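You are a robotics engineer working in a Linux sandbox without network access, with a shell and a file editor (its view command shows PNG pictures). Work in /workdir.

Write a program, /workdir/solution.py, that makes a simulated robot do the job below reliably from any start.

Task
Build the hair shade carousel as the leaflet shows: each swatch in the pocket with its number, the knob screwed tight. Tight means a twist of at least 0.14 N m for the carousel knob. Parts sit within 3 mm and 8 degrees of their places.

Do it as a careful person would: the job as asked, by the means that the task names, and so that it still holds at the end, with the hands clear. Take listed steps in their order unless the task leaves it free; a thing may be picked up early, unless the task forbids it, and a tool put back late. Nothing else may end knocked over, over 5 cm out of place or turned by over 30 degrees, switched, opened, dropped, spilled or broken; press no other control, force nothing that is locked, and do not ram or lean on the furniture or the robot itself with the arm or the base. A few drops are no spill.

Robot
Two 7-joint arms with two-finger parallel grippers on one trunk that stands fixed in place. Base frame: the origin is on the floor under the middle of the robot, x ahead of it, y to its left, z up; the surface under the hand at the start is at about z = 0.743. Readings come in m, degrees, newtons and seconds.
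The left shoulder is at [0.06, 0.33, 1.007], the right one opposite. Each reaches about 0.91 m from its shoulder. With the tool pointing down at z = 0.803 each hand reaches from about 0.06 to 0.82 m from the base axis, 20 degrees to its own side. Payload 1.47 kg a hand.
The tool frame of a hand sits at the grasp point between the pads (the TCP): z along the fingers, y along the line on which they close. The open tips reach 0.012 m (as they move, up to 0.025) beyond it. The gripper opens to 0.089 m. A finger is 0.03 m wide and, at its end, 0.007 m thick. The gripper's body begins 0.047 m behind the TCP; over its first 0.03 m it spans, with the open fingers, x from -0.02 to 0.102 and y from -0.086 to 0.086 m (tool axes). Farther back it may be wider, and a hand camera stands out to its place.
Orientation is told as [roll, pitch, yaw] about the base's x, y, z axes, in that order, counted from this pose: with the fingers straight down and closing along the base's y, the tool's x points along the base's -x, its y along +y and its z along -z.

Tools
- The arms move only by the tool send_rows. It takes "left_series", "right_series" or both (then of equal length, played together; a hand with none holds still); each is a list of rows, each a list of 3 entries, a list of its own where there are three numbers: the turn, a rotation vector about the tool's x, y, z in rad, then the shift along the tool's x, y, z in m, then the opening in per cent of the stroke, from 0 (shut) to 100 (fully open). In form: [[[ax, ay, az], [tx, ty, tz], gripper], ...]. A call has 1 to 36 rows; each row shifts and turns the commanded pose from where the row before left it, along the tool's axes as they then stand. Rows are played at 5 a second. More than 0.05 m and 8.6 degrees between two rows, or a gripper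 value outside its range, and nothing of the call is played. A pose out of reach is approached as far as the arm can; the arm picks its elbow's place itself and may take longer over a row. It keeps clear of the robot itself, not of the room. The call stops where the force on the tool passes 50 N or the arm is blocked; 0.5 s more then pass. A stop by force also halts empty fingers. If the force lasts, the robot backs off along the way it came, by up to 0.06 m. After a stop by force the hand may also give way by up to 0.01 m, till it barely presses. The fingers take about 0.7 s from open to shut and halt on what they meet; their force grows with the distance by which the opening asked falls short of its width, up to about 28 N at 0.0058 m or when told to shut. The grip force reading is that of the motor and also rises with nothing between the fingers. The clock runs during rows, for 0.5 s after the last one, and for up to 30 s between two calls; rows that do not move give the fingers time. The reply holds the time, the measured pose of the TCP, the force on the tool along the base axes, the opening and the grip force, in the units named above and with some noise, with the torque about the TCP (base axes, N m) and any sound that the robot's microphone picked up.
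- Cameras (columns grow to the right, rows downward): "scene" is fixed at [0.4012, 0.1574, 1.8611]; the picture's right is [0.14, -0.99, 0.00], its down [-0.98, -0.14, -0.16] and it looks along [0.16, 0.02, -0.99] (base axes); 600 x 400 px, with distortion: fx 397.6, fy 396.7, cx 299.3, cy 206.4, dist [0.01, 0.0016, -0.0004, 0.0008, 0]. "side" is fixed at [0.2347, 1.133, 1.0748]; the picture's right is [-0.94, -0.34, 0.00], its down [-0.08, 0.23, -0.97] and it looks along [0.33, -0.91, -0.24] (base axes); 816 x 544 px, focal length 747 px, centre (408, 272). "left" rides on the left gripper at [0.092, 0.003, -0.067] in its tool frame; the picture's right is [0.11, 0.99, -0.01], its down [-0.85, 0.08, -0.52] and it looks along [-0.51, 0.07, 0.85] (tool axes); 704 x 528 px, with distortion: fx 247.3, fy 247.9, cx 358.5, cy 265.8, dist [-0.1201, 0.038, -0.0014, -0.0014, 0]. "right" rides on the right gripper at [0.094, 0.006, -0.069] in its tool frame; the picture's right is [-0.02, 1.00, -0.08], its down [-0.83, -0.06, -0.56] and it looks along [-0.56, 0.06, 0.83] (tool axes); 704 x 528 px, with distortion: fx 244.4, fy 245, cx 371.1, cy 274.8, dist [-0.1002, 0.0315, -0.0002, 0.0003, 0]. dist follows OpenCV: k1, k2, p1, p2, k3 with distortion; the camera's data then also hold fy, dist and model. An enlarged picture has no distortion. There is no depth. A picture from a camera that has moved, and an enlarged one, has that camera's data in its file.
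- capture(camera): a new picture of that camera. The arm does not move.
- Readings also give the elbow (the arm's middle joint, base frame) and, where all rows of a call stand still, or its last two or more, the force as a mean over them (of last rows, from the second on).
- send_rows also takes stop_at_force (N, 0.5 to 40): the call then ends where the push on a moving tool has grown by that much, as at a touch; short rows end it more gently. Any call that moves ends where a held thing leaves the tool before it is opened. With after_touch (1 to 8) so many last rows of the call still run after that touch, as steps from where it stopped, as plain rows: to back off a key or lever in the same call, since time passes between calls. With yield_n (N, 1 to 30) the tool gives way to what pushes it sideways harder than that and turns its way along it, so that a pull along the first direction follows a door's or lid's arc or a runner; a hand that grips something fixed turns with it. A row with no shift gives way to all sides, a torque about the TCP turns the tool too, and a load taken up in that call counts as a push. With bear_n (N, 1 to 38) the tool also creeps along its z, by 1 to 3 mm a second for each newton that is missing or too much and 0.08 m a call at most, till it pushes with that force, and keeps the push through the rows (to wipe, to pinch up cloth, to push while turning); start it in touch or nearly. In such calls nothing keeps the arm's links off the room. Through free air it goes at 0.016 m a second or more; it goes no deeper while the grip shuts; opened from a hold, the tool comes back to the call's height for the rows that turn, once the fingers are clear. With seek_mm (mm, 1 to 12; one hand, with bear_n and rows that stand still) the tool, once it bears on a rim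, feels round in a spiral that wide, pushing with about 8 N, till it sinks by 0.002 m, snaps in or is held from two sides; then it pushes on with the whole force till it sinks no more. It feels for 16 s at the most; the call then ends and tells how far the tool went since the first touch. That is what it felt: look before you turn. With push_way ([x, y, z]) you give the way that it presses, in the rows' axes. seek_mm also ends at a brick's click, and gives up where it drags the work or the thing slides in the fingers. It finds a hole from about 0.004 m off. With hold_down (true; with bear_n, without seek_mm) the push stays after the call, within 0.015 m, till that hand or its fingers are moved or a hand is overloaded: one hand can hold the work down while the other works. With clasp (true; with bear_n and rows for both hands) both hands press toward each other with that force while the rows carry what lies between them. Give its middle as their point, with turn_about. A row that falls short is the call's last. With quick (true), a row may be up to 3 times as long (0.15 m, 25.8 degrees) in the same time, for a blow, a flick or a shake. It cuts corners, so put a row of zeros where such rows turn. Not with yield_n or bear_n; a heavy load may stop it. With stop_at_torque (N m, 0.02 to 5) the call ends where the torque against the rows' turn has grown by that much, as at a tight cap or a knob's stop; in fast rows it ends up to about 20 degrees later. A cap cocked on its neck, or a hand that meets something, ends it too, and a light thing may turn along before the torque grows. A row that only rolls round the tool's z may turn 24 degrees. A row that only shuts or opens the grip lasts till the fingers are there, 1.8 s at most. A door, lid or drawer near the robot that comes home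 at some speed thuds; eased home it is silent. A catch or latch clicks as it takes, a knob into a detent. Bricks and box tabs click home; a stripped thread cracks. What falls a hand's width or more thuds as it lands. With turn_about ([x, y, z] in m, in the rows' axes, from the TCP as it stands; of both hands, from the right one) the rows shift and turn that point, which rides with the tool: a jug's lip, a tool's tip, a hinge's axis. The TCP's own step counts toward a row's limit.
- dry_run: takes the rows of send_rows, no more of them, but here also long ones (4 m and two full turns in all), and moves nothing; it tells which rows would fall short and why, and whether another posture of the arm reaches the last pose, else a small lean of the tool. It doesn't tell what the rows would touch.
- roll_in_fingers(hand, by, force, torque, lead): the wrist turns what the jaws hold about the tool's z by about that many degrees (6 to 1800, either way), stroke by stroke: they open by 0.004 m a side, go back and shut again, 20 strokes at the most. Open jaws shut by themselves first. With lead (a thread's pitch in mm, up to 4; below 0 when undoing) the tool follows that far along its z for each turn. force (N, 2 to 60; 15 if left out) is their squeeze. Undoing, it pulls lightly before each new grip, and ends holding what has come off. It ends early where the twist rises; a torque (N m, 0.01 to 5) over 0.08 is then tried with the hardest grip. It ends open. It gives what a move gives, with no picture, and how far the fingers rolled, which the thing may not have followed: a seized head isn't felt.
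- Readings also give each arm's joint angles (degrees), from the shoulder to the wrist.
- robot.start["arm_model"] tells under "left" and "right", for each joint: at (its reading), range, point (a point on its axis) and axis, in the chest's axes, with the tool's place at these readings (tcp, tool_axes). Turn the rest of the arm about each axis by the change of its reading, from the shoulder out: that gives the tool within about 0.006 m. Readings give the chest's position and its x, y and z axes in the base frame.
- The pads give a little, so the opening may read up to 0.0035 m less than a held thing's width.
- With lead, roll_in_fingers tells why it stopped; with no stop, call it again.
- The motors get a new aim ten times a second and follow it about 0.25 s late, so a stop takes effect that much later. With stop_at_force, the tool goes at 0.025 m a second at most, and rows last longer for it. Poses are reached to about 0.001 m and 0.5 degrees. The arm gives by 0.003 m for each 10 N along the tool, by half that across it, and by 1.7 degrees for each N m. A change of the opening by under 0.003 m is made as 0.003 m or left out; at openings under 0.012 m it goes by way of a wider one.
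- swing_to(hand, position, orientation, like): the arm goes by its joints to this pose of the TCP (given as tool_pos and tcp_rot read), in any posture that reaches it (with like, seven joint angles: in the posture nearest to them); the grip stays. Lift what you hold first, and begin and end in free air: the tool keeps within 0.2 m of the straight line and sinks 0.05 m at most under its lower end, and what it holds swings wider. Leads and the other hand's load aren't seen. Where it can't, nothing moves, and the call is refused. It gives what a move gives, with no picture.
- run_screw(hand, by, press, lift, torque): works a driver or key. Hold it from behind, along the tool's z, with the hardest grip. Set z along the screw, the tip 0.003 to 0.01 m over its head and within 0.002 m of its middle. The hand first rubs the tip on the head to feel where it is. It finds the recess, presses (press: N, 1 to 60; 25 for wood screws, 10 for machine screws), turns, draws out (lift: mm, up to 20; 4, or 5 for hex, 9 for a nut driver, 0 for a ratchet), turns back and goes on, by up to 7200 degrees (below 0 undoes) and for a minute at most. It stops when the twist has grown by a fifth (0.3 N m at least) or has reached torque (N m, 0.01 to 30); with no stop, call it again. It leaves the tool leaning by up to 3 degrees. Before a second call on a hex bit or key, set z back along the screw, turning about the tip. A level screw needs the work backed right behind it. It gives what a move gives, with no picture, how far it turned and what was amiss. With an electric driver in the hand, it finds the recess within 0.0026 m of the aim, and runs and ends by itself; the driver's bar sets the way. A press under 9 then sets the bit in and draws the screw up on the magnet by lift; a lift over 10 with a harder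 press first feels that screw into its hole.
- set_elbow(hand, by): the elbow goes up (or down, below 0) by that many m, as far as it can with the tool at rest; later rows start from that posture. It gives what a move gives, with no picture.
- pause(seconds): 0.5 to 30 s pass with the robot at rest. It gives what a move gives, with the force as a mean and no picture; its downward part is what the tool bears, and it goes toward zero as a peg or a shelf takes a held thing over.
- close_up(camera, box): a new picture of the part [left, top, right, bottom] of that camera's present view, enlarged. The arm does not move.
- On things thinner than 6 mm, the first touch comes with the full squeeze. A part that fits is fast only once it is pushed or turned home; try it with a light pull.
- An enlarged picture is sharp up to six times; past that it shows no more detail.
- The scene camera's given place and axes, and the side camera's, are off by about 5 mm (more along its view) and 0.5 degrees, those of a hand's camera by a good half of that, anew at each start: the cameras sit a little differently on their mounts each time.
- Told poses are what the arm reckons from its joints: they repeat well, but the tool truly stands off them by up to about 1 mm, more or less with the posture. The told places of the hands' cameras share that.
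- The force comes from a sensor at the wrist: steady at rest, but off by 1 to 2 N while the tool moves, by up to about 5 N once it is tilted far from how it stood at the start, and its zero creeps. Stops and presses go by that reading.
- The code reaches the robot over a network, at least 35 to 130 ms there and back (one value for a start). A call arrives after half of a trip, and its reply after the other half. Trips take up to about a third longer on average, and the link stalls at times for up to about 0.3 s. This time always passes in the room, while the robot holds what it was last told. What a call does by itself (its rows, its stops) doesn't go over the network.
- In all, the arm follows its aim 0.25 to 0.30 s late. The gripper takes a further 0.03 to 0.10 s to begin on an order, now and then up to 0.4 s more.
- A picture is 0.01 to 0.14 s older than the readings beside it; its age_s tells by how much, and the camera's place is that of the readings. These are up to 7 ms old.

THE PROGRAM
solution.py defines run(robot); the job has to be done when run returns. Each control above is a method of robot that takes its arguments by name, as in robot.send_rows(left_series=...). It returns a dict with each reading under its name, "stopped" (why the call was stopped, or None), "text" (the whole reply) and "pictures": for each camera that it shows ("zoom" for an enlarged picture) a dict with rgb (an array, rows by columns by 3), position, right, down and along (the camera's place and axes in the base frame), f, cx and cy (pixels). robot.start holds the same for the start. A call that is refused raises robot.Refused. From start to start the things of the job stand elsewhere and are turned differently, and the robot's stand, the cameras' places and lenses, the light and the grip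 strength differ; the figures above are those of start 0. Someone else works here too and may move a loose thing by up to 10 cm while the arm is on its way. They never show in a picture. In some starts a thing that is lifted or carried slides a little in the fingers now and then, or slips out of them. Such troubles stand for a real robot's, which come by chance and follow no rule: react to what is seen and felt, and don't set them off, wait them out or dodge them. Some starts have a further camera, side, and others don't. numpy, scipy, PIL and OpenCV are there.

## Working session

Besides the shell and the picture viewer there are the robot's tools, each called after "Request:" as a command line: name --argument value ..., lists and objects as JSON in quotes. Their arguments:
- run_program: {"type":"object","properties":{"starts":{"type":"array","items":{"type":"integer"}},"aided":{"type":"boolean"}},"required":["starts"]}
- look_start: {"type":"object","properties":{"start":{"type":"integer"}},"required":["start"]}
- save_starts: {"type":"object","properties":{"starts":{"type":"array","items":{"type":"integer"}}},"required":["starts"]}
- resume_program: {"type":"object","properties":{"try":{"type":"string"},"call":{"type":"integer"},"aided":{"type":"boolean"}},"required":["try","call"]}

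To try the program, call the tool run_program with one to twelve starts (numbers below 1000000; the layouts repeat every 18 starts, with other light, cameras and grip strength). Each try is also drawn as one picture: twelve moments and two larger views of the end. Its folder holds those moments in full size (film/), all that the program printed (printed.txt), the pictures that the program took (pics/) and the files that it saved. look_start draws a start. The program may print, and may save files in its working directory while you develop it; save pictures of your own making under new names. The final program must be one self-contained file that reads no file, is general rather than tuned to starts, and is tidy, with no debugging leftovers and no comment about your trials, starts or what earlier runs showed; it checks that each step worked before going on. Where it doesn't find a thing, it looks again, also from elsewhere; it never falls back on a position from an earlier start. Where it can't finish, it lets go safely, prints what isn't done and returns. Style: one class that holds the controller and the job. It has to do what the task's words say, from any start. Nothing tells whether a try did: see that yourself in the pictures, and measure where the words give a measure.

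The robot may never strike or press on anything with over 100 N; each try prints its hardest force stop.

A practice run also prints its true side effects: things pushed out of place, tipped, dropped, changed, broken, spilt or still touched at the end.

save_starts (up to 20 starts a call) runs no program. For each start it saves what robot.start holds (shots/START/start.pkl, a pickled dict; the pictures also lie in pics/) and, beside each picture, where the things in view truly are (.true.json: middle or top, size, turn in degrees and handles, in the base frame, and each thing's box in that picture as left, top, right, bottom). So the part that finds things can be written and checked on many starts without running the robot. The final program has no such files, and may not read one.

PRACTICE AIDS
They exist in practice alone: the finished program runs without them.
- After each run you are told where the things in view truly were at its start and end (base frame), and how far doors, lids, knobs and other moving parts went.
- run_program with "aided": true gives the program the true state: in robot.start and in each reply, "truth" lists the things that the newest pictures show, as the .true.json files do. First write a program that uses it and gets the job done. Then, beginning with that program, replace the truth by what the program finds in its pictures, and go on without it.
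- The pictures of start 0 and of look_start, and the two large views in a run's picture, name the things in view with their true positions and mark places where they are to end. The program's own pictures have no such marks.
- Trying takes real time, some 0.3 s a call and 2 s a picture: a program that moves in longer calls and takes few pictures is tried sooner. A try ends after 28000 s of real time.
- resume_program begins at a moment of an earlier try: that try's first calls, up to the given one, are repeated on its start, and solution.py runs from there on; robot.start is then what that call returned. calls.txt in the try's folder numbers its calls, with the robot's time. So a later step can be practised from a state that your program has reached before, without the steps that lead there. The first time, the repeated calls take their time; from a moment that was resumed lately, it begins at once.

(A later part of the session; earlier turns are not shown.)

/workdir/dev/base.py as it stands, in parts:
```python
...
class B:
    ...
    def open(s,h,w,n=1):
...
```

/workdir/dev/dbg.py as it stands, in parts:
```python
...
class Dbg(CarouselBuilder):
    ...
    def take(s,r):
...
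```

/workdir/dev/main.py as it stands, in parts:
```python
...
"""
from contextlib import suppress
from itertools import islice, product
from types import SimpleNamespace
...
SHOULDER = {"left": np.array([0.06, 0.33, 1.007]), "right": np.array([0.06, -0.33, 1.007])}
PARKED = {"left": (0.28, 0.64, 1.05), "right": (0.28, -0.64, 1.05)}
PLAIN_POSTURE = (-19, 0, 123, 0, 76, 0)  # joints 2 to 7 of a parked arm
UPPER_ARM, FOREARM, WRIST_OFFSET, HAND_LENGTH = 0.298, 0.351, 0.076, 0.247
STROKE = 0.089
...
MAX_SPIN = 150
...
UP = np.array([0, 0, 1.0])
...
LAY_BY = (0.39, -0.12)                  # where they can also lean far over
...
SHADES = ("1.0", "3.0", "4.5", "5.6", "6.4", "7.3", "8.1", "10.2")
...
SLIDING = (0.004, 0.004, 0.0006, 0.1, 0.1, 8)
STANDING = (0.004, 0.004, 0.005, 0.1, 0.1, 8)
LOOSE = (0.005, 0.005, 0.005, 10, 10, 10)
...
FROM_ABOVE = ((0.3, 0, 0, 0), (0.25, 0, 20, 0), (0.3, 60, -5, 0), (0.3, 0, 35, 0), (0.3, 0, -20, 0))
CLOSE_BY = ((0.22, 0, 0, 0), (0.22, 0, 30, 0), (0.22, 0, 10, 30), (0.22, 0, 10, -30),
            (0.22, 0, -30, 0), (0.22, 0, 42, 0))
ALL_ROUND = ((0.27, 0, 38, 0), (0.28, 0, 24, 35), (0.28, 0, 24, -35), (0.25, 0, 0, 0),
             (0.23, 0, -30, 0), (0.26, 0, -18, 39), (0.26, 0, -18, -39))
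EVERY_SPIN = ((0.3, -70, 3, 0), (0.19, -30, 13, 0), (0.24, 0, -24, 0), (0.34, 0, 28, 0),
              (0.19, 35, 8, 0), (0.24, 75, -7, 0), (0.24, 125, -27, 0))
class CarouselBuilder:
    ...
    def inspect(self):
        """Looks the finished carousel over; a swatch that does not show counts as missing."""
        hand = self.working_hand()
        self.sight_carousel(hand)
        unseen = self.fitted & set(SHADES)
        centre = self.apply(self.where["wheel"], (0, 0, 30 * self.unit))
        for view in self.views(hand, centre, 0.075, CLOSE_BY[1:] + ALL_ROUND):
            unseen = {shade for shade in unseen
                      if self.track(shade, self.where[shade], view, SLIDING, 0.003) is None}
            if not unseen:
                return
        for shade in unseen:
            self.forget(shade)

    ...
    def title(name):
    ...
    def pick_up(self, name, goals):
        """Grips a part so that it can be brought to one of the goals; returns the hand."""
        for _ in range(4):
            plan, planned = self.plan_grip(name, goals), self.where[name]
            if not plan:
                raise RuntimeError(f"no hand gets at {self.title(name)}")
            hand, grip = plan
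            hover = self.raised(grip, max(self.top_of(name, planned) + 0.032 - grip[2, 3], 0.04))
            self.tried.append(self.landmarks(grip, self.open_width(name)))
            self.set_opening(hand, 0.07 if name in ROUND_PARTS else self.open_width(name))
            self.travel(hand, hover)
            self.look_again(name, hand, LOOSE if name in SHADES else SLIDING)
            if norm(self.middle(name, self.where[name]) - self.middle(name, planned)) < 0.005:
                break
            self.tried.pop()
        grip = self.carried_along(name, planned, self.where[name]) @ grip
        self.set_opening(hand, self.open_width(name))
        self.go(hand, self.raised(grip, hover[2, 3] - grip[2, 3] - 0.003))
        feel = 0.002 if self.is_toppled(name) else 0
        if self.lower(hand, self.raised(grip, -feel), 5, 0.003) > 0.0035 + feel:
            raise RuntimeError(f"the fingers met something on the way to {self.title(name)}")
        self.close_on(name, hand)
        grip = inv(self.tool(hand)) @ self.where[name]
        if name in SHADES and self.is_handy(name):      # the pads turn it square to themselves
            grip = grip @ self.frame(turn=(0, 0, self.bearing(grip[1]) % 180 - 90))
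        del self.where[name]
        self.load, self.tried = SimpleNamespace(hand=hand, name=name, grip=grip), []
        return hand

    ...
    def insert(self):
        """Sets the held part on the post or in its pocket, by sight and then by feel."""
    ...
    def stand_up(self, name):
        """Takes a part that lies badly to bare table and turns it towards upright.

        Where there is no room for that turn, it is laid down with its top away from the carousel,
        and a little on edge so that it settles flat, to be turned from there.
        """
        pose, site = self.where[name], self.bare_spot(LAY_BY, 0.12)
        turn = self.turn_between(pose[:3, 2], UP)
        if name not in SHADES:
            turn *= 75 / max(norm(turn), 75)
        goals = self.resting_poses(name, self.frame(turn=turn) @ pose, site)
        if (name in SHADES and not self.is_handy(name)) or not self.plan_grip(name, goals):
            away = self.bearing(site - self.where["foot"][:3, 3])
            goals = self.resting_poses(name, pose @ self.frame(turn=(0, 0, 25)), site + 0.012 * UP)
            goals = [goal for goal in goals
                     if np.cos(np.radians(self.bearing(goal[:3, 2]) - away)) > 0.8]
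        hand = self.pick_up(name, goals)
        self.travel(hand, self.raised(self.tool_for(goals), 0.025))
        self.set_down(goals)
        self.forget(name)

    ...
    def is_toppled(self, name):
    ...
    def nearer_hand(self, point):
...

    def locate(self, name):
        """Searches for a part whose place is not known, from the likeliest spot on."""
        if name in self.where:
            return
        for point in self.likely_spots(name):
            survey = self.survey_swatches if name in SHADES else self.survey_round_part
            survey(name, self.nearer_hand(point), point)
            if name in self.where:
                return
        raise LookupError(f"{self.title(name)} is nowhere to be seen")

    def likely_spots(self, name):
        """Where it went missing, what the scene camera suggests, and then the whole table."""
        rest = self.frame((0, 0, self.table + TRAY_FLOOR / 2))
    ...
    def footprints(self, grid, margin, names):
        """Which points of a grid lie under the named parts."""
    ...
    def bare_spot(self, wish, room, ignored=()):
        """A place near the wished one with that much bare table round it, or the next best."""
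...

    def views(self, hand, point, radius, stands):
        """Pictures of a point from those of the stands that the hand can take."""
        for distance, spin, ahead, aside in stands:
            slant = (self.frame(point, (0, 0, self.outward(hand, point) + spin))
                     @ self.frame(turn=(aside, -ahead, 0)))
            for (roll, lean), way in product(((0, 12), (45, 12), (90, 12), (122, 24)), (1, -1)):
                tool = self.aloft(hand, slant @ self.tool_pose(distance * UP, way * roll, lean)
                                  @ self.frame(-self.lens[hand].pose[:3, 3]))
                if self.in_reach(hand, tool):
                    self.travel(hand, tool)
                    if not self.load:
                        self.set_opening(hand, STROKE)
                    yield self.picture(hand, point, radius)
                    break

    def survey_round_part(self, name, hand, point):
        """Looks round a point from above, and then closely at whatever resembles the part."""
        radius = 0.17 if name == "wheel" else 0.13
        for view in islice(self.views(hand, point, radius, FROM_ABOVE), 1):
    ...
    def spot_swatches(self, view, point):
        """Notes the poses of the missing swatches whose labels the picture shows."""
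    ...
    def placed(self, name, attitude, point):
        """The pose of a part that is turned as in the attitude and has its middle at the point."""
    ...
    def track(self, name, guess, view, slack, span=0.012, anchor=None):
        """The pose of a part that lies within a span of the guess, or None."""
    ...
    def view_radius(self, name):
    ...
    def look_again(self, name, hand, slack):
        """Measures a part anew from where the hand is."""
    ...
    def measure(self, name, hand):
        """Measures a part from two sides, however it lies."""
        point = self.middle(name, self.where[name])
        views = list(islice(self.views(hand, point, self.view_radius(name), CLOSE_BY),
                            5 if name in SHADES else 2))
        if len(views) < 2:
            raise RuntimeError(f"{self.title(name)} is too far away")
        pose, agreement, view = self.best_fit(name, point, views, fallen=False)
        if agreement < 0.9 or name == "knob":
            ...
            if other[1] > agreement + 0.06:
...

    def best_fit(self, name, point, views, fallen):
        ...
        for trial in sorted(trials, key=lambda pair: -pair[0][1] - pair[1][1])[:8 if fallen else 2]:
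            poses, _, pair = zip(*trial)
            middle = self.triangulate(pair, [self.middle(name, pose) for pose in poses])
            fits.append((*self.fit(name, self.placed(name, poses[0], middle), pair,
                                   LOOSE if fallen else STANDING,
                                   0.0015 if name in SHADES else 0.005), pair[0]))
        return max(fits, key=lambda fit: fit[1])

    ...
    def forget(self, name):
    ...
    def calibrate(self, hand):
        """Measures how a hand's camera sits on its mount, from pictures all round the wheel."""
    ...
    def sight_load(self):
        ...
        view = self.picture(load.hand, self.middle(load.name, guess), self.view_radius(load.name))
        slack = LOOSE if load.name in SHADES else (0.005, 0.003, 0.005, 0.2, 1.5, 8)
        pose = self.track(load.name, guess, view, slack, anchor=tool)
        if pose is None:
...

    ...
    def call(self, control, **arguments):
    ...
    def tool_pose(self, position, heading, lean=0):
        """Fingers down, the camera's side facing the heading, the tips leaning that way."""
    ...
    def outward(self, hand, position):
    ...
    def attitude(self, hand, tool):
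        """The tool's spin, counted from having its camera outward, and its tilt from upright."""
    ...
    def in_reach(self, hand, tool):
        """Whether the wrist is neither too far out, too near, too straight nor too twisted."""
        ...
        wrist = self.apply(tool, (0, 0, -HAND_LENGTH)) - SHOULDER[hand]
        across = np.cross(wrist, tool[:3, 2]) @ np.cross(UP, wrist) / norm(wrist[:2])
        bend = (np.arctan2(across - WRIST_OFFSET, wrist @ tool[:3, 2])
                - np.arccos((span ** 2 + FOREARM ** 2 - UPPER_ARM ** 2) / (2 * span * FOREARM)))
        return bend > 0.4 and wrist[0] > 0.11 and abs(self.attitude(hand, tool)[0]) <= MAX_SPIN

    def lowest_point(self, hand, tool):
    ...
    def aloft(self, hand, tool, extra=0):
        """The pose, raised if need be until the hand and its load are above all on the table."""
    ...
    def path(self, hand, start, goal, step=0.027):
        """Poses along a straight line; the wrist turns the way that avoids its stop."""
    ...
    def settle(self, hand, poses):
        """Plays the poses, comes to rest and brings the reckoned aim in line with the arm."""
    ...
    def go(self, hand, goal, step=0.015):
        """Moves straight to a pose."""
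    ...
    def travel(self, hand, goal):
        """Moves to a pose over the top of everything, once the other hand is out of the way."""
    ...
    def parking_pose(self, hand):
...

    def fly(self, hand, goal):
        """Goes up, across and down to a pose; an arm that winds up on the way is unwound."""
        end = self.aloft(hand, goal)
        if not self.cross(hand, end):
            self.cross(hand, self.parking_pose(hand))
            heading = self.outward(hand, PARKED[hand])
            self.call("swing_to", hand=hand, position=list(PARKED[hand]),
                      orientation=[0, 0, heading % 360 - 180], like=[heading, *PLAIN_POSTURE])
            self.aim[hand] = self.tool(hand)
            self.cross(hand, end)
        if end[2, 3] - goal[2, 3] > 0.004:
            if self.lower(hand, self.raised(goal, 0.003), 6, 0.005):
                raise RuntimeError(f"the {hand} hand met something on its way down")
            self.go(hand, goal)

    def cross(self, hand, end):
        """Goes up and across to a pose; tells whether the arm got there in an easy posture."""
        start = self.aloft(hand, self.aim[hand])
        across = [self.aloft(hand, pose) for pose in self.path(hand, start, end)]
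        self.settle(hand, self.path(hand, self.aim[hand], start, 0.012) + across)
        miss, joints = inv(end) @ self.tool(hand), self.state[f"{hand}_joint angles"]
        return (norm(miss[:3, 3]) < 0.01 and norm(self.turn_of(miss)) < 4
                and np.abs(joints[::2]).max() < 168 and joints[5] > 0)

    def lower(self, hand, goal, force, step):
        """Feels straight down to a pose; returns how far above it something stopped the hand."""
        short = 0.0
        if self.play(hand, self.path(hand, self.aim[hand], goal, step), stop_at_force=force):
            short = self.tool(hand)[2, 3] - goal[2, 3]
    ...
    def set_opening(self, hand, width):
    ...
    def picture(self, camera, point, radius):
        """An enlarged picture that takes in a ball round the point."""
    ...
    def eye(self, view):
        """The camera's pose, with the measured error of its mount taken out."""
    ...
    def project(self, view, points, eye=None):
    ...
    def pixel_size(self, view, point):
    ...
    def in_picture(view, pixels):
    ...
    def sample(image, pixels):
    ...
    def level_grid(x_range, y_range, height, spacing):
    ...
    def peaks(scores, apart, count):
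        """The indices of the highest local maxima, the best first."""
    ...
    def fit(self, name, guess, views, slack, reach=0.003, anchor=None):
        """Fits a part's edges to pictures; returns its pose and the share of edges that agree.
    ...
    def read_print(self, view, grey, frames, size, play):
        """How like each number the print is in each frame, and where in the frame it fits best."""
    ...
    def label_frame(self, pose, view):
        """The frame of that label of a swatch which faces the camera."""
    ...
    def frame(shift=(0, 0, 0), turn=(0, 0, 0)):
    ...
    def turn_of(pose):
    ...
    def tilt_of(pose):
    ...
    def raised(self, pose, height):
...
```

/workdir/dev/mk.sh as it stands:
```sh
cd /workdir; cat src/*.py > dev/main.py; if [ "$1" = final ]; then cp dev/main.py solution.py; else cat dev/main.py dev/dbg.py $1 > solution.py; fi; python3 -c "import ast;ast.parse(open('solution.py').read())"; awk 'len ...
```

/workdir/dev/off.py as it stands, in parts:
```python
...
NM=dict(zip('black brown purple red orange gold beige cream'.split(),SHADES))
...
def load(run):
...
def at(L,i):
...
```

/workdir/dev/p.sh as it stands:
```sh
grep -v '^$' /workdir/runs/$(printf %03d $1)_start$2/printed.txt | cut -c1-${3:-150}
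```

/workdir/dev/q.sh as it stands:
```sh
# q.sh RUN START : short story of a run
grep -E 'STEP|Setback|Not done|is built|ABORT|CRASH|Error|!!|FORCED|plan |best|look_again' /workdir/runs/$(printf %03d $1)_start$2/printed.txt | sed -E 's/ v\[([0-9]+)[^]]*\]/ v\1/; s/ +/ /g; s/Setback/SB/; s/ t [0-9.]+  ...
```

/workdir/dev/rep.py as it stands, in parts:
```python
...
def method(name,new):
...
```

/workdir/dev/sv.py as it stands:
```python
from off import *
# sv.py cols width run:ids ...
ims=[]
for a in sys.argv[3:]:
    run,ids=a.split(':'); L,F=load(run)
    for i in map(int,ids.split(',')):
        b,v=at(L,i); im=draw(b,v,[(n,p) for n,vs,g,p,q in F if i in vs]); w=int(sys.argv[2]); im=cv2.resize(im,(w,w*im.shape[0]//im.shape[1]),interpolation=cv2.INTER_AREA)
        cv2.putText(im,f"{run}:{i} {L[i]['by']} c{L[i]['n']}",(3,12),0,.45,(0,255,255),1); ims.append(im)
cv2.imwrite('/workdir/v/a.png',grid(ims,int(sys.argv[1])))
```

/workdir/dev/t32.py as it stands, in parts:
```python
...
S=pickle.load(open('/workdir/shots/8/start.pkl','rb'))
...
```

```bash
cd /workdir/dev && python3 sv.py 4 400 21.20:78,79,81,82,109,111,112,114
```

```text
(no output)
```

View /workdir/v/a.png

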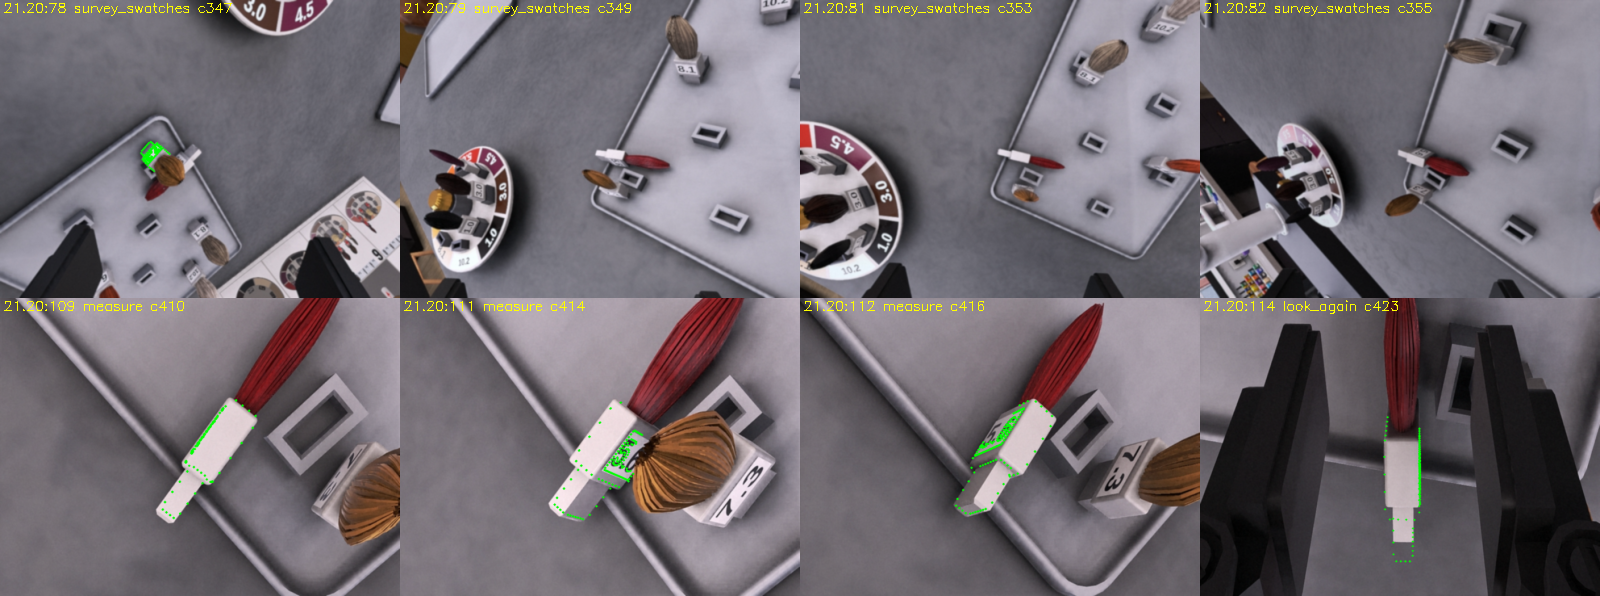

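```bash
cd /workdir; sh dev/q.sh 21 23 | grep -v 'knob v' | sed -n '/818 left/,$p' | uniq -c | sed 's/^ *1 //' | head -24; cd dev; cat > t34.py <<'E'
from off import *
# why a fallen swatch is not spotted: run, shade, a view with its pose, views
for r,s,ref,ids in (('21.20','5.6',114,range(78,85)),('21.18','6.4',126,range(94,101))):
    L,F=load(r); P=at(L,ref)[0].where[s]
    for i in ids:
        b,v=at(L,i); lab=b.label_frame(P,v); eye=b.eye(v)[:3,3]; w=eye-lab[:3,3]; f=w@lab[:3,2]/norm(w)
        like=b.read_print(v,v.paper,[lab],1,6)[0][0]
        pt=np.r_[b.last_seen[s][:2],b.table+.015]
        g=b.level_grid(*(pt[:2,None]+(-.22,.22)),pt[2],.7*b.unit); px=b.project(v,g)
        ink=cv2.morphologyEx(b.sample(v.paper,px),cv2.MORPH_BLACKHAT,np.ones((7,7))); ink=cv2.GaussianBlur(ink**2*b.in_picture(v,px),(0,0),7.5)
        pk=b.peaks(ink,9,400); hit=lab[:3,3]+w*(pt[2]-lab[2,3])/w[2]; ds=[norm(g[k]-hit) for k in pk]
        tr=b.track(s,P,v,LOOSE,.002)
        print(r,i,L[i]['by'][:6],f"facing {f:.2f} like {like[SHADES.index(s)]:.2f} max {like.max():.2f} px {b.pixel_size(v,lab[:3,3])*1000:.2f} peak rank {np.argmin(ds)} d {min(ds)*1000:.1f} track",tr is not None)
E
python3 t34.py; python3 sv.py 4 400 21.23:100,102,103,104 21.18:95,96,99,100
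```

```text
 !! 818 left hand  row 1 (row 1: the arm would meet the other arm; short by 0.014 m and 0.0 degrees)
 !! 819 left hand  row 1 (row 1: the arm would meet the other arm; short by 0.014 m and 0.0 degrees)
SB: the left hand does not get to its place
 fit 7.3 v267 best0 q0.64 [ 418.6 -122.8 751.4] tilt 92.5 ERR [-2.5 0.2 1.6] ttilt 92
 fit 7.3 v267 best1 q0.86 [ 419.2 -123.4 749.7] tilt 92.1 ERR [-1.9 -0.3 0.2] ttilt 92
 plan 7.3 left spin 84 lean 42 [-24. -0.2 65.3]
 fit 7.3 v272 look_again q1.00 [ 418.8 -124.1 750.3] tilt 91.9 ERR [-2.3 -1.1 0.9] ttilt 92
SB: swatch 7.3 is not held so that it can be set down
 fit 7.3 v282 best0 q0.92 [ 419.1 -123.8 743.5] tilt 0.3 ERR [-1.1 1.1 0.8] ttilt 1
 plan 7.3 right spin -6 lean 0 [ 0. 0. 65.4]
 fit 7.3 v287 look_again q0.99 [ 419.6 -123.7 744.2] tilt 0.8 ERR [-0.8 0.9 1.4] ttilt 1
 fit 7.3 v291 look_again q0.96 [496.7 78.8 784.2] tilt 0.1 ERR [-1.3 0.7 1.5] ttilt 0
STEP install 8.1 call 925
 plan 8.1 right spin -8 lean 0 [-7. -0. 65.4]
 fit 8.1 v292 look_again q1.00 [ 704.7 -156.3 749.3] tilt 0.2 ERR [-0.3 1.5 1.6] ttilt 0
 !! 935 heard thud
 FORCED DROP 8.1 [538.8 99.7 946.7]
SB: swatch 8.1 slipped out of the fingers
 fit 8.1 v301 best0 q0.75 [686.7 67.7 749.2] tilt 91.8 ERR [-0.9 -1.6 -0. ] ttilt 92
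 fit 8.1 v301 best1 q0.94 [686.5 68.1 749.5] tilt 92.7 ERR [-1.1 -1.1 -0.4] ttilt 92
 plan 8.1 left spin 64 lean 50 [-23.2 -0.1 41.2]
 fit 8.1 v306 look_again q0.98 [686.3 68.4 752.9] tilt 100.5 ERR [-0.7 -0.5 -2.7] ttilt 92
 fit 8.1 v315 best0 q0.94 [ 421.3 -121.3 751. ] tilt 93.6 ERR [-1.1 0.4 0.4] ttilt 92
 plan 8.1 right spin 38 lean 15 [23.5 0.2 32. ]
21.20 78 survey facing 0.57 like 0.28 max 0.33 px 0.64 peak rank 17 d 15.1 track False
21.20 79 survey facing 0.25 like 0.34 max 0.34 px 0.63 peak rank 20 d 3.9 track False
21.20 80 survey facing 0.41 like 0.44 max 0.44 px 0.69 peak rank 18 d 6.3 track False
21.20 81 survey facing 0.00 like 0.06 max 0.09 px 0.68 peak rank 39 d 9.1 track False
21.20 82 survey facing 0.37 like 0.60 max 0.60 px 0.63 peak rank 6 d 5.5 track False
21.20 83 survey facing 0.11 like 0.05 max 0.16 px 0.70 peak rank 16 d 6.1 track False
21.20 84 likely facing 0.12 like 0.23 max 0.33 px 2.49 peak rank 52 d 18.3 track False
21.18 94 survey facing 0.54 like 0.85 max 0.85 px 0.60 peak rank 5 d 4.7 track True
21.18 95 survey facing 0.64 like 0.86 max 0.86 px 0.66 peak rank 4 d 3.1 track True
21.18 96 survey facing 0.01 like 0.11 max 0.17 px 0.61 peak rank 29 d 5.1 track False
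21.18 97 survey facing 0.08 like 0.32 max 0.32 px 0.66 peak rank 47 d 4.8 track False
21.18 98 survey facing 0.24 like 0.57 max 0.57 px 0.67 peak rank 30 d 0.4 track False
21.18 99 survey facing 0.24 like 0.58 max 0.58 px 0.70 peak rank 2 d 10.2 track False
21.18 100 survey facing 0.53 like 0.76 max 0.76 px 0.62 peak rank 4 d 2.2 track True
```

View /workdir/v/a.png

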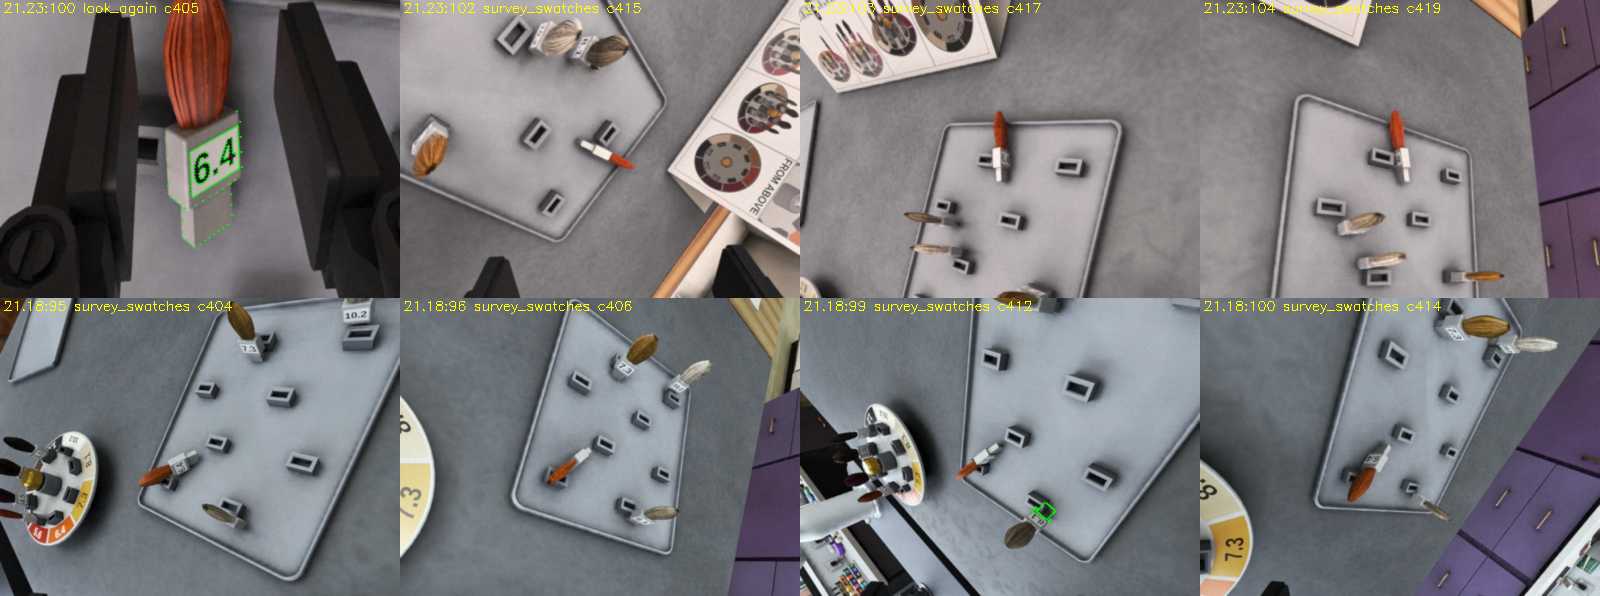

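```bash
cd /workdir; sh dev/q.sh 21 23 | sed -n '/v315 best0/,$p' | uniq -c | sed 's/^ *1 //' | head -14; python3 - <<'E'
import pickle
for c in pickle.load(open('runs/021_start23/calls.pkl','rb')):
    d=c[3]
    if 796<=c[0]<=822 and c[1]!='close_up' and (c[2].get('left_series',9)>5): print(c[0],c[1][:5],d['left_tool_pos'],d['left_tcp_rot'],[round(x) for x in d['left_joint angles']],[round(x,2) for x in d['left_elbow']],d['right_tool_pos'][1])
E
grep -c swing runs/021*/calls.txt; grep -h '!!' runs/021*/printed.txt | grep -v heard | sed 's/.*: //; s/;.*//' | sort | uniq -c
```

```text
 fit 8.1 v315 best0 q0.94 [ 421.3 -121.3 751. ] tilt 93.6 ERR [-1.1 0.4 0.4] ttilt 92
 plan 8.1 right spin 38 lean 15 [23.5 0.2 32. ]
 fit 8.1 v320 look_again q0.94 [ 421.8 -122. 750.4] tilt 92.9 ERR [-0.5 -0.4 0.2] ttilt 92
 fit 8.1 v327 best0 q0.75 [ 405.2 -198.8 747.1] tilt 93.3 ERR [-0.2 -0.1 -3.2] ttilt 92
 fit 8.1 v327 best1 q0.85 [ 405.1 -199.2 744.5] tilt 88.0 ERR [-0.3 -0.5 -2. ] ttilt 92
 plan 8.1 right spin 47 lean 0 [-20.2 0. 28.9]
 fit 8.1 v332 look_again q0.96 [ 405.1 -199.6 749.9] tilt 93.0 ERR [-0.4 -0.9 -0.3] ttilt 92
 fit 8.1 v340 best0 q0.71 [420.2 -58.8 751.7] tilt 93.3 ERR [-1.4 -0.5 1.3] ttilt 92
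 fit 8.1 v340 best1 q0.89 [420.1 -58.8 750.3] tilt 92.8 ERR [-1.5 -0.4 0.3] ttilt 92
 plan 8.1 left spin 120 lean 42 [-24.1 -0.4 65. ]
 fit 8.1 v345 look_again q0.99 [420.8 -59.1 749.1] tilt 92.0 ERR [-0.8 -0.8 -0.4] ttilt 92
 fit 8.1 v354 best0 q0.95 [ 414.1 -189.7 742.5] tilt 0.1 ERR [-1. 0.3 -0.2] ttilt 0
 plan 8.1 right spin 12 lean 0 [ 7. 0. 65.4]
 fit 8.1 v359 look_again q0.99 [ 414.2 -189.9 744. ] tilt 0.3 ERR [-0.7 -0. 1.3] ttilt 0
797 send_ [0.2802, 0.6397, 1.0497] [0.0, -0.2, -125.1] [81, 25, -144, 122, 15, 79, -13] [0.1, 0.25, 1.29] -0.6399
798 send_ [0.3523, 0.2024, 0.9743] [-0.1, 27.1, -125.3] [134, 88, -120, 144, 46, 84, 40] [-0.11, 0.09, 1.05] -0.64
799 send_ [0.2817, 0.6414, 1.0473] [0.3, 0.0, -125.6] [91, 22, -151, 122, 11, 77, -10] [0.08, 0.26, 1.3] -0.6398
800 swing [0.2802, 0.6398, 1.0503] [-0.1, 0.1, -125.5] [7, -32, -48, 122, -24, 82, 22] [-0.06, 0.38, 1.27] -0.6397
801 send_ [0.4132, -0.1705, 0.9103] [0.4, 49.7, -125.3] [59, 63, 33, 43, -66, 115, 130] [0.18, 0.07, 1.1] -0.6397
802 send_ [0.4128, -0.1717, 0.813] [-0.2, 50.0, -126.1] [58, 69, 31, 47, -65, 107, 136] [0.19, 0.07, 1.07] -0.6397
806 send_ [0.4119, -0.1729, 0.7694] [0.0, 52.5, -125.5] [62, 78, 28, 38, -65, 107, 136] [0.18, 0.06, 1.02] -0.6397
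809 send_ [0.3837, -0.2186, 0.948] [-29.2, -34.4, 75.0] [50, 51, 46, 64, -72, 102, -23] [0.19, 0.12, 1.16] -0.6398
810 send_ [0.377, -0.2291, 0.9493] [-3.4, -43.1, 29.1] [48, 49, 48, 69, -73, 98, -57] [0.2, 0.12, 1.17] -0.6397
811 send_ [0.2792, 0.6396, 1.0495] [0.2, -0.1, -125.4] [-37, -20, -15, 123, -5, 77, 5] [0.01, 0.31, 1.3] -0.6397
813 swing [0.2793, 0.6402, 1.0499] [0.1, 0.0, -125.2] [7, -32, -48, 122, -24, 82, 22] [-0.06, 0.39, 1.27] -0.6396
814 send_ [0.3738, -0.2182, 0.9489] [-2.8, -42.6, 27.5] [66, 37, 13, 76, -50, 82, -63] [0.14, 0.13, 1.21] -0.6397
816 send_ [0.3736, -0.2179, 0.9487] [-2.8, -42.6, 27.6] [66, 37, 13, 76, -50, 82, -63] [0.14, 0.13, 1.21] -0.6397
818 send_ [0.3736, -0.2179, 0.9487] [-2.8, -42.6, 27.6] [66, 37, 13, 76, -50, 82, -63] [0.14, 0.13, 1.21] -0.6397
819 send_ [0.3736, -0.2179, 0.9487] [-2.8, -42.6, 27.6] [66, 37, 13, 76, -50, 82, -63] [0.14, 0.13, 1.21] -0.6397
820 send_ [0.3959, -0.1348, 0.9499] [-2.8, -42.6, 27.5] [58, 22, 13, 99, -51, 72, -61] [0.13, 0.19, 1.26] -0.6397
821 send_ [0.3966, -0.1346, 0.8434] [-2.8, -42.6, 27.6] [58, 31, 12, 102, -56, 64, -51] [0.15, 0.16, 1.23] -0.6397
822 send_ [0.3963, -0.1346, 0.8094] [-2.8, -42.5, 27.6] [59, 35, 11, 102, -58, 62, -48] [0.16, 0.14, 1.22] -0.6397
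runs/021_start18/calls.txt:33
runs/021_start20/calls.txt:6
runs/021_start21/calls.txt:3
runs/021_start23/calls.txt:18
      6 the arm would meet the other arm
      6 the arm would meet the robot's body
```

```bash
cd /workdir; sh dev/p.sh 21 23 130 | grep -A9 'v\[306\]'; sh dev/p.sh 21 23 130 | grep -A7 'v\[272\]';  sh dev/p.sh 21 23 130 | grep -A6 'v\[345\]'; python3 -c "
import pickle
for s in (0,5,8): print(pickle.load(open(f'shots/{s}/start.pkl','rb'))['arm_model']['left']['axis'][0])"
```

```text
  fit 8.1 v[306] look_again q0.98 [686.3  68.4 752.9] tilt 100.5 ERR [-0.7 -0.5 -2.7] ttilt 92
  lower 975 left 2.6 F [0.4, 0.8, 1.4] w 0.032
  lower 980 left 0.0 F [0.7, 0.5, 0.7] w 0.0232
  fit 8.1 v[307] sight_load q0.94 [ 421.4 -121.7  768. ] tilt 4.8 ERR [0.8 1.2 0.1] ttilt 8
  lower 984 left 20.3 F [0.8, 0.8, 1.0] w 0.0232
  fit 8.1 v[308] survey_swatches q0.84 [ 420.5 -121.2  749.5] tilt 93.8 ERR [-1.5  0.3 -1.3] ttilt 92
  fit 8.1 v[315, 316, 317, 318, 319] best0 q0.94 [ 421.3 -121.3  751. ] tilt 93.6 ERR [-1.1  0.4  0.4] ttilt 92
  plan 8.1 right spin 38 lean 15 [23.5  0.2 32. ]
  lower 1014 left 0.0 F [-0.2, -0.4, -0.3] w 0.032
  fit 8.1 v[320] look_again q0.94 [ 421.8 -122.   750.4] tilt 92.9 ERR [-0.5 -0.4  0.2] ttilt 92
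  fit 7.3 v[272] look_again q1.00 [ 418.8 -124.1  750.3] tilt 91.9 ERR [-2.3 -1.1  0.9] ttilt 92
  lower 863 left 2.2 F [0.1, 0.8, 0.9] w 0.032
  lower 867 left 0.0 F [0.7, 0.1, -0.1] w 0.0264
  fit 7.3 v[273] sight_load q0.96 [ 386.5 -220.3  766.9] tilt 4.5 ERR [-0.7 -0.2  2.1] ttilt 1
Setback: swatch 7.3 is not held so that it can be set down
  lower 872 left 52.2 F [0.5, 0.0, 0.6] w 0.0264
  fit wheel v[274] find_carousel q0.91 [453.9 120.9 778.1] tilt 0.3 ERR [ 0.  -0.2  1.2] ttilt 0
  fit 7.3 v[275] survey_swatches q0.89 [ 416.  -125.2  746.4] tilt 0.0 ERR [-3.9 -0.2  3.7] ttilt 1
  fit 8.1 v[345] look_again q0.99 [420.8 -59.1 749.1] tilt 92.0 ERR [-0.8 -0.8 -0.4] ttilt 92
  lower 1107 left 0.0 F [0.1, 1.4, 3.2] w 0.0323
  lower 1112 left 0.0 F [0.6, 0.5, -0.1] w 0.0264
  fit 8.1 v[346] sight_load q0.97 [ 414.7 -189.4  767.6] tilt 1.8 ERR [ 0.8 -0.   0.9] ttilt 2
  lower 1117 left 21.4 F [0.5, 0.4, 0.6] w 0.0264
  fit 8.1 v[347] survey_swatches q0.93 [ 411.1 -190.6  746.9] tilt 0.0 ERR [-3.9 -0.7  4.1] ttilt 0
  fit 6.4 v[349] survey_swatches q0.43 [ 472.3 -260.2  758.5] tilt 101.4 ERR [-327.2   -7.1  -11.7] ttilt 83
[0.0, 0.0, -1.0]
[0.0, 0.0, -1.0]
[0.0, 0.0, -1.0]
```

```bash
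cd /workdir && python3 - <<'E'
import sys; sys.path.insert(0,'dev'); from rep import *
rep("PLAIN_POSTURE = (-19, 0, 123, 0, 76, 0)  # joints 2 to 7 of a parked arm\n","PARKED_JOINTS = (-55, -19, 0, 123, 0, 76, 0)\n")
method('fly','''
    def fly(self, hand, goal):
        """Goes up, across and down to a pose; an arm that winds up on the way is unwound."""
        end = self.aloft(hand, goal)
        descends = end[2, 3] - goal[2, 3] > 0.004
        if not self.cross(hand, end) or (descends and not self.load and self.is_wound_up(hand)):
            self.cross(hand, self.parking_pose(hand))
            self.call("swing_to", hand=hand, position=list(PARKED[hand]), like=list(PARKED_JOINTS),
                      orientation=[0, 0, self.outward(hand, PARKED[hand]) % 360 - 180])
            self.aim[hand] = self.tool(hand)
            self.cross(hand, end)
        if descends:
            if self.lower(hand, self.raised(goal, 0.003), 6, 0.005):
                raise RuntimeError(f"the {hand} hand met something on its way down")
            self.go(hand, goal)
''')
method('cross','''
    def cross(self, hand, end):
        """Goes up and across to a pose; tells whether the hand got there."""
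        start = self.aloft(hand, self.aim[hand])
        across = [self.aloft(hand, pose) for pose in self.path(hand, start, end)]
        self.settle(hand, self.path(hand, self.aim[hand], start, 0.012) + across)
        miss = inv(end) @ self.tool(hand)
        return norm(miss[:3, 3]) < 0.01 and norm(self.turn_of(miss)) < 4

    def is_wound_up(self, hand):
        joints = self.state[f"{hand}_joint angles"]
        return np.abs(joints[0:5:2]).max() > 115 or joints[5] < 0
''')
rep("""        return bend > 0.4 and wrist[0] > 0.11 and abs(self.attitude(hand, tool)[0]) <= MAX_SPIN
""","""        across_body = wrist[1] * np.sign(SHOULDER[hand][1]) < -0.45
        return (bend > 0.4 and wrist[0] > (0.24 if across_body else 0.11)
                and abs(self.attitude(hand, tool)[0]) <= MAX_SPIN)
""")
rep("""        across = np.cross(wrist, tool[:3, 2]) @ np.cross(UP, wrist) / norm(wrist[:2])
        bend = (np.arctan2(across - WRIST_OFFSET,""","""        downward = np.cross(wrist, tool[:3, 2]) @ np.cross(UP, wrist) / norm(wrist[:2])
        bend = (np.arctan2(downward - WRIST_OFFSET,""")
rep("pose, site = self.where[name], self.bare_spot(LAY_BY, 0.12)","pose, site = self.where[name], self.bare_spot(LAY_BY, 0.12, [name])")
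method('views','''
    def views(self, hand, point, radius, stands):
        """Pictures of a point from those of the stands that the hand can take."""
        for distance, spin, ahead, aside in stands:
            slant = (self.frame(point, (0, 0, self.outward(hand, point) + spin))
                     @ self.frame(turn=(aside, -ahead, 0)))
            options = []
            for roll, lean in product((0, 45, -45, 90, -90, 122, -122), (12, 22)):
                tool = self.aloft(hand, slant @ self.tool_pose(distance * UP, roll, lean)
                                  @ self.frame(-self.lens[hand].pose[:3, 3]))
                if self.in_reach(hand, tool):
                    options.append((abs(roll) / 7 + lean / 3 - self.tilt_of(tool), tool))
            if options:
                self.travel(hand, min(options, key=lambda option: option[0])[1])
                if not self.load:
                    self.set_opening(hand, STROKE)
                yield self.picture(hand, point, radius)
''')
rep("""CLOSE_BY = ((0.22, 0, 0, 0), (0.22, 0, 30, 0), (0.22, 0, 10, 30), (0.22, 0, 10, -30),
            (0.22, 0, -30, 0), (0.22, 0, 42, 0))
ALL_ROUND = ((0.27, 0, 38, 0), (0.28, 0, 24, 35), (0.28, 0, 24, -35), (0.25, 0, 0, 0),
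             (0.23, 0, -30, 0), (0.26, 0, -18, 39), (0.26, 0, -18, -39))
""","""CLOSE_BY = ((0.22, 0, 0, 0), (0.22, 0, 30, 0), (0.22, 0, 10, 30), (0.22, 0, 10, -30))
ALL_ROUND = ((0.28, 0, 39, 0), (0.3, 0, 25, 36), (0.3, 0, -14, 43), (0.25, 0, -33, 0),
             (0.25, 0, 0, 0), (0.3, 0, -14, -43), (0.3, 0, 25, -36))
""")
rep("CLOSE_BY[1:] + ALL_ROUND","ALL_ROUND + CLOSE_BY")
method('locate','''
    def locate(self, name):
        """Searches for a part whose place is not known, from the likeliest spot on."""
        spots = self.likely_spots(name)
        while name not in self.where:
            point = next(spots, None)
            if point is None:
                raise LookupError(f"{self.title(name)} is nowhere to be seen")
            if name in SHADES:
                self.survey_labels(name, self.nearer_hand(point), point)
            if name not in self.where:
                self.survey_shapes(name, self.nearer_hand(point), point)
''')
method('survey_round_part','''
    def survey_shapes(self, name, hand, point):
        """Looks round a point from above, and then closely at whatever resembles the part."""
        radius = 0.17 if name == "wheel" else 0.13
        for view in islice(self.views(hand, point, radius, FROM_ABOVE), 1):
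            finder = self.white_blocks if name in SHADES else self.resemblances
            for pose in islice(finder(name, view, point), 3):
                if self.confirm(name, pose, hand):
                    return

    def confirm(self, name, pose, hand):
        """Whether a closer look finds a part near a guessed pose."""
        self.where[name] = pose
        try:
            if self.pocket_of:
                self.measure(name, hand)
            else:
                self.calibrate(hand)
        except RuntimeError:
            del self.where[name]
        return name in self.where

    def white_blocks(self, shade, view, point):
        """Rough poses for a swatch at bright patches of the size of its holder."""
        grid = self.level_grid(*(point[:2, None] + (-0.14, 0.14)), self.table + 0.018, 0.001)
        pixels = self.project(view, grid)
        light = cv2.erode(np.log(self.sample(view.paper, pixels) + 12), np.ones((4, 4)))
        stands_out = (light - ndimage.percentile_filter(light, 85, 45)).clip(0, 0.2)
        stands_out *= self.in_picture(view, pixels) & ~self.footprints(grid, 0.004, self.where)
        scores = cv2.GaussianBlur(stands_out, (0, 0), 6) - 0.03
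        return [self.placed(shade, np.eye(4), grid[index]) for index in self.peaks(scores, 25, 3)]
''')
method('survey_swatches','''
    def survey_labels(self, wanted, hand, point):
        """Reads the labels round a point from several sides until all swatches are known.

        A swatch that went missing may have upset others, so those near the point are read anew.
        """
        went_missing = wanted in self.last_seen
        for shade in self.where.keys() & set(SHADES) - self.fitted:
            if went_missing and norm(self.where[shade][:2, 3] - point[:2]) < 0.1:
                self.forget(shade)
        missing = set(SHADES) - self.where.keys()
        for view in self.views(hand, point, 0.15, ALL_ROUND):
            self.spot_swatches(view, point)
            if self.where.keys() >= missing:
                break
        for shade in sorted(missing & self.where.keys()):
            if self.tilt_of(self.where[shade]) > 5 or (shade == wanted and went_missing):
                self.confirm(shade, self.where[shade], hand)
''')
rep("""        views = list(islice(self.views(hand, point, self.view_radius(name), CLOSE_BY),
                            5 if name in SHADES else 2))
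""","""        stands, count = (ALL_ROUND, None) if name in SHADES else (CLOSE_BY, 2)
        views = list(islice(self.views(hand, point, self.view_radius(name), stands), count))
""")
rep("""            poses, _, pair = zip(*trial)
            middle = self.triangulate(pair, [self.middle(name, pose) for pose in poses])
            fits.append((*self.fit(name, self.placed(name, poses[0], middle), pair,
                                   LOOSE if fallen else STANDING,
                                   0.0015 if name in SHADES else 0.005), pair[0]))
""","""            pair = [view for _, _, view in trial]
            fits.append((*self.fit(name, self.triangulate(name, trial), pair,
                                   LOOSE if fallen else STANDING,
                                   0.0015 if name in SHADES else 0.005), pair[0]))
""")
method('triangulate','''
    def triangulate(self, name, scans):
        """The first scan's pose, moved to where the lines of sight of all scans come closest."""
        across, points = [], []
        for pose, likeness, view in scans:
            points.append(self.middle(name, pose))
            ray = points[-1] - self.eye(view)[:3, 3]
            trust = 1e-4 if name in SHADES and likeness < 0.5 else 1
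            across.append(trust * (1.001 * np.eye(3) - np.outer(ray, ray) / (ray @ ray)))
        middle = np.linalg.solve(sum(across), sum(map(np.matmul, across, points)))
        return self.placed(name, scans[0][0], middle)
''')
rep("from contextlib import suppress\n","")
rep("""            self.look_again(name, hand, LOOSE if name in SHADES else SLIDING)
""","""            if not self.is_toppled(name):
                self.look_again(name, hand, LOOSE if name in SHADES else SLIDING)
""")
rep("""        slack = LOOSE if load.name in SHADES else (0.005, 0.003, 0.005, 0.2, 1.5, 8)
""","""        slack = (0.005, 0.003, 0.005, 8 if load.name in SHADES else 0.2, 1.5, 8)
""")
E
sh dev/mk.sh; cd dev; python3 t32.py; cat > t35.py <<'E'
from off import *
for r in ('21.18','21.20','21.21','21.23'):
    L,F=load(r); seen=set()
    for i,e in enumerate(L):
        if not e['by'].startswith('survey_sw') or e['pic']['along'][2]>-.9: continue
        b,v=at(L,i); eye=b.eye(v); ray=eye[:3,:3]@np.r_[(v.size/2-v.centre)/v.f,1]
        if ray[2]/norm(ray)>-.98: continue
        pt=eye[:3,3]+ray*(b.table+.025-eye[2,3])/ray[2]
        for t in e['truth']:
            s=NM.get(t['name'].split()[0])
            if s and t['tilt']>20 and norm(np.array(t['centre'][:2])-pt[:2])<.11 and (s,round(t['centre'][0],2)) not in seen:
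                seen.add((s,round(t['centre'][0],2))); b.where.pop(s,None); t0=time.time()
                pk=b.peaks; S=[]; b.peaks=lambda sc,*a:(S.extend(round(float(sc[k]+.03),2) for k in pk(sc,*a)),pk(sc,*a))[1]
                print(r,i,s,t['tilt'],[int(1000*norm(p[:2,3]-t['centre'][:2])) for p in b.white_blocks(s,v,pt)],S,round(time.time()-t0,1))
E
python3 t35.py
```

```text
1650 dev/main.py
(0.33, 0.12) 54/11 -135/25 -89/12 89/12 | - - -31/27 0/10 0/11 31/27 106/21 | -83/14 -90/23 0/1 -137/23 94/18 83/4 122/4
(0.41, 0.12) 0/11 -133/25 -89/12 89/12 | -136/32 -109/21 -34/27 0/10 0/11 33/27 109/21 | -81/14 -88/23 0/1 135/23 43/19 82/4 123/4
(0.39, -0.12) 0/11 -134/25 -89/12 89/12 | - -107/21 -33/27 0/10 0/11 32/27 108/21 | -81/14 -88/23 0/1 135/23 43/19 82/4 122/4
(0.5, 0.4) 0/11 -132/25 -90/12 90/12 | 135/33 -110/21 -35/27 0/10 0/11 35/27 110/21 | -80/14 -37/24 0/1 134/23 42/19 81/4 123/4
(0.5, -0.25) 0/11 -132/25 -89/12 89/12 | 135/33 -110/21 -34/27 0/10 0/11 34/27 110/21 | -80/14 -37/24 0/1 133/23 42/19 81/4 123/4
(0.6, -0.1) 0/11 -130/25 -90/12 90/12 | 132/33 -113/21 -38/27 0/10 0/11 37/27 113/21 | -77/14 -35/24 0/1 131/23 40/19 79/4 123/4
(0.62, -0.28) 0/11 -131/25 -90/12 90/12 | 132/33 -112/21 -37/27 0/10 0/11 37/27 112/21 | -78/14 -35/24 0/1 131/23 40/19 79/4 123/4
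(0.68, -0.15) 0/11 -130/25 -90/12 90/12 | 131/33 -114/21 -39/27 - 0/11 38/27 114/21 | -77/14 -34/24 0/1 130/23 39/19 79/4 123/4
(0.75, -0.25) 0/11 -129/25 -90/12 90/12 | 131/33 -114/21 - - 0/11 - 114/21 | -76/14 -34/24 - 130/23 39/19 79/4 123/4
(0.83, -0.35) 0/11 -129/25 -46/28 45/28 | 130/33 -115/21 - - 0/11 - 115/21 | -28/14 -33/24 - 129/23 38/19 31/8 82/20
(0.67, 0.69) 0/11 -129/25 -90/12 90/12 | 131/33 -115/21 - - 0/11 - 115/21 | -76/14 -34/24 - 130/23 39/19 31/8 123/4
(0.76, 0.58) 0/11 -129/25 -90/12 90/12 | 130/33 -115/21 - - 0/11 - 115/21 | -28/14 -34/24 - 129/23 39/19 31/8 82/20
(0.72, 0.1) 0/11 -129/25 -90/12 90/12 | 131/33 -115/21 - - 0/11 - 115/21 | -76/14 -34/24 - 130/23 39/19 79/4 123/4
21.18 97 6.4 69 [15] [0.06] 0.8
21.20 81 5.6 93 [16] [0.08] 1.1
21.20 275 7.3 92 [27, 57] [0.11, 0.03] 0.8
21.20 288 7.3 92 [30, 103] [0.1, 0.03] 0.9
21.23 83 6.4 84 [15] [0.06] 0.8
21.23 236 7.3 100 [194, 34, 9] [0.08, 0.06, 0.04] 0.8
21.23 249 7.3 92 [30] [0.06] 0.9
21.23 263 7.3 92 [31] [0.08] 0.9
21.23 311 8.1 92 [31] [0.09] 0.9
21.23 323 8.1 92 [32] [0.08] 1.1
```

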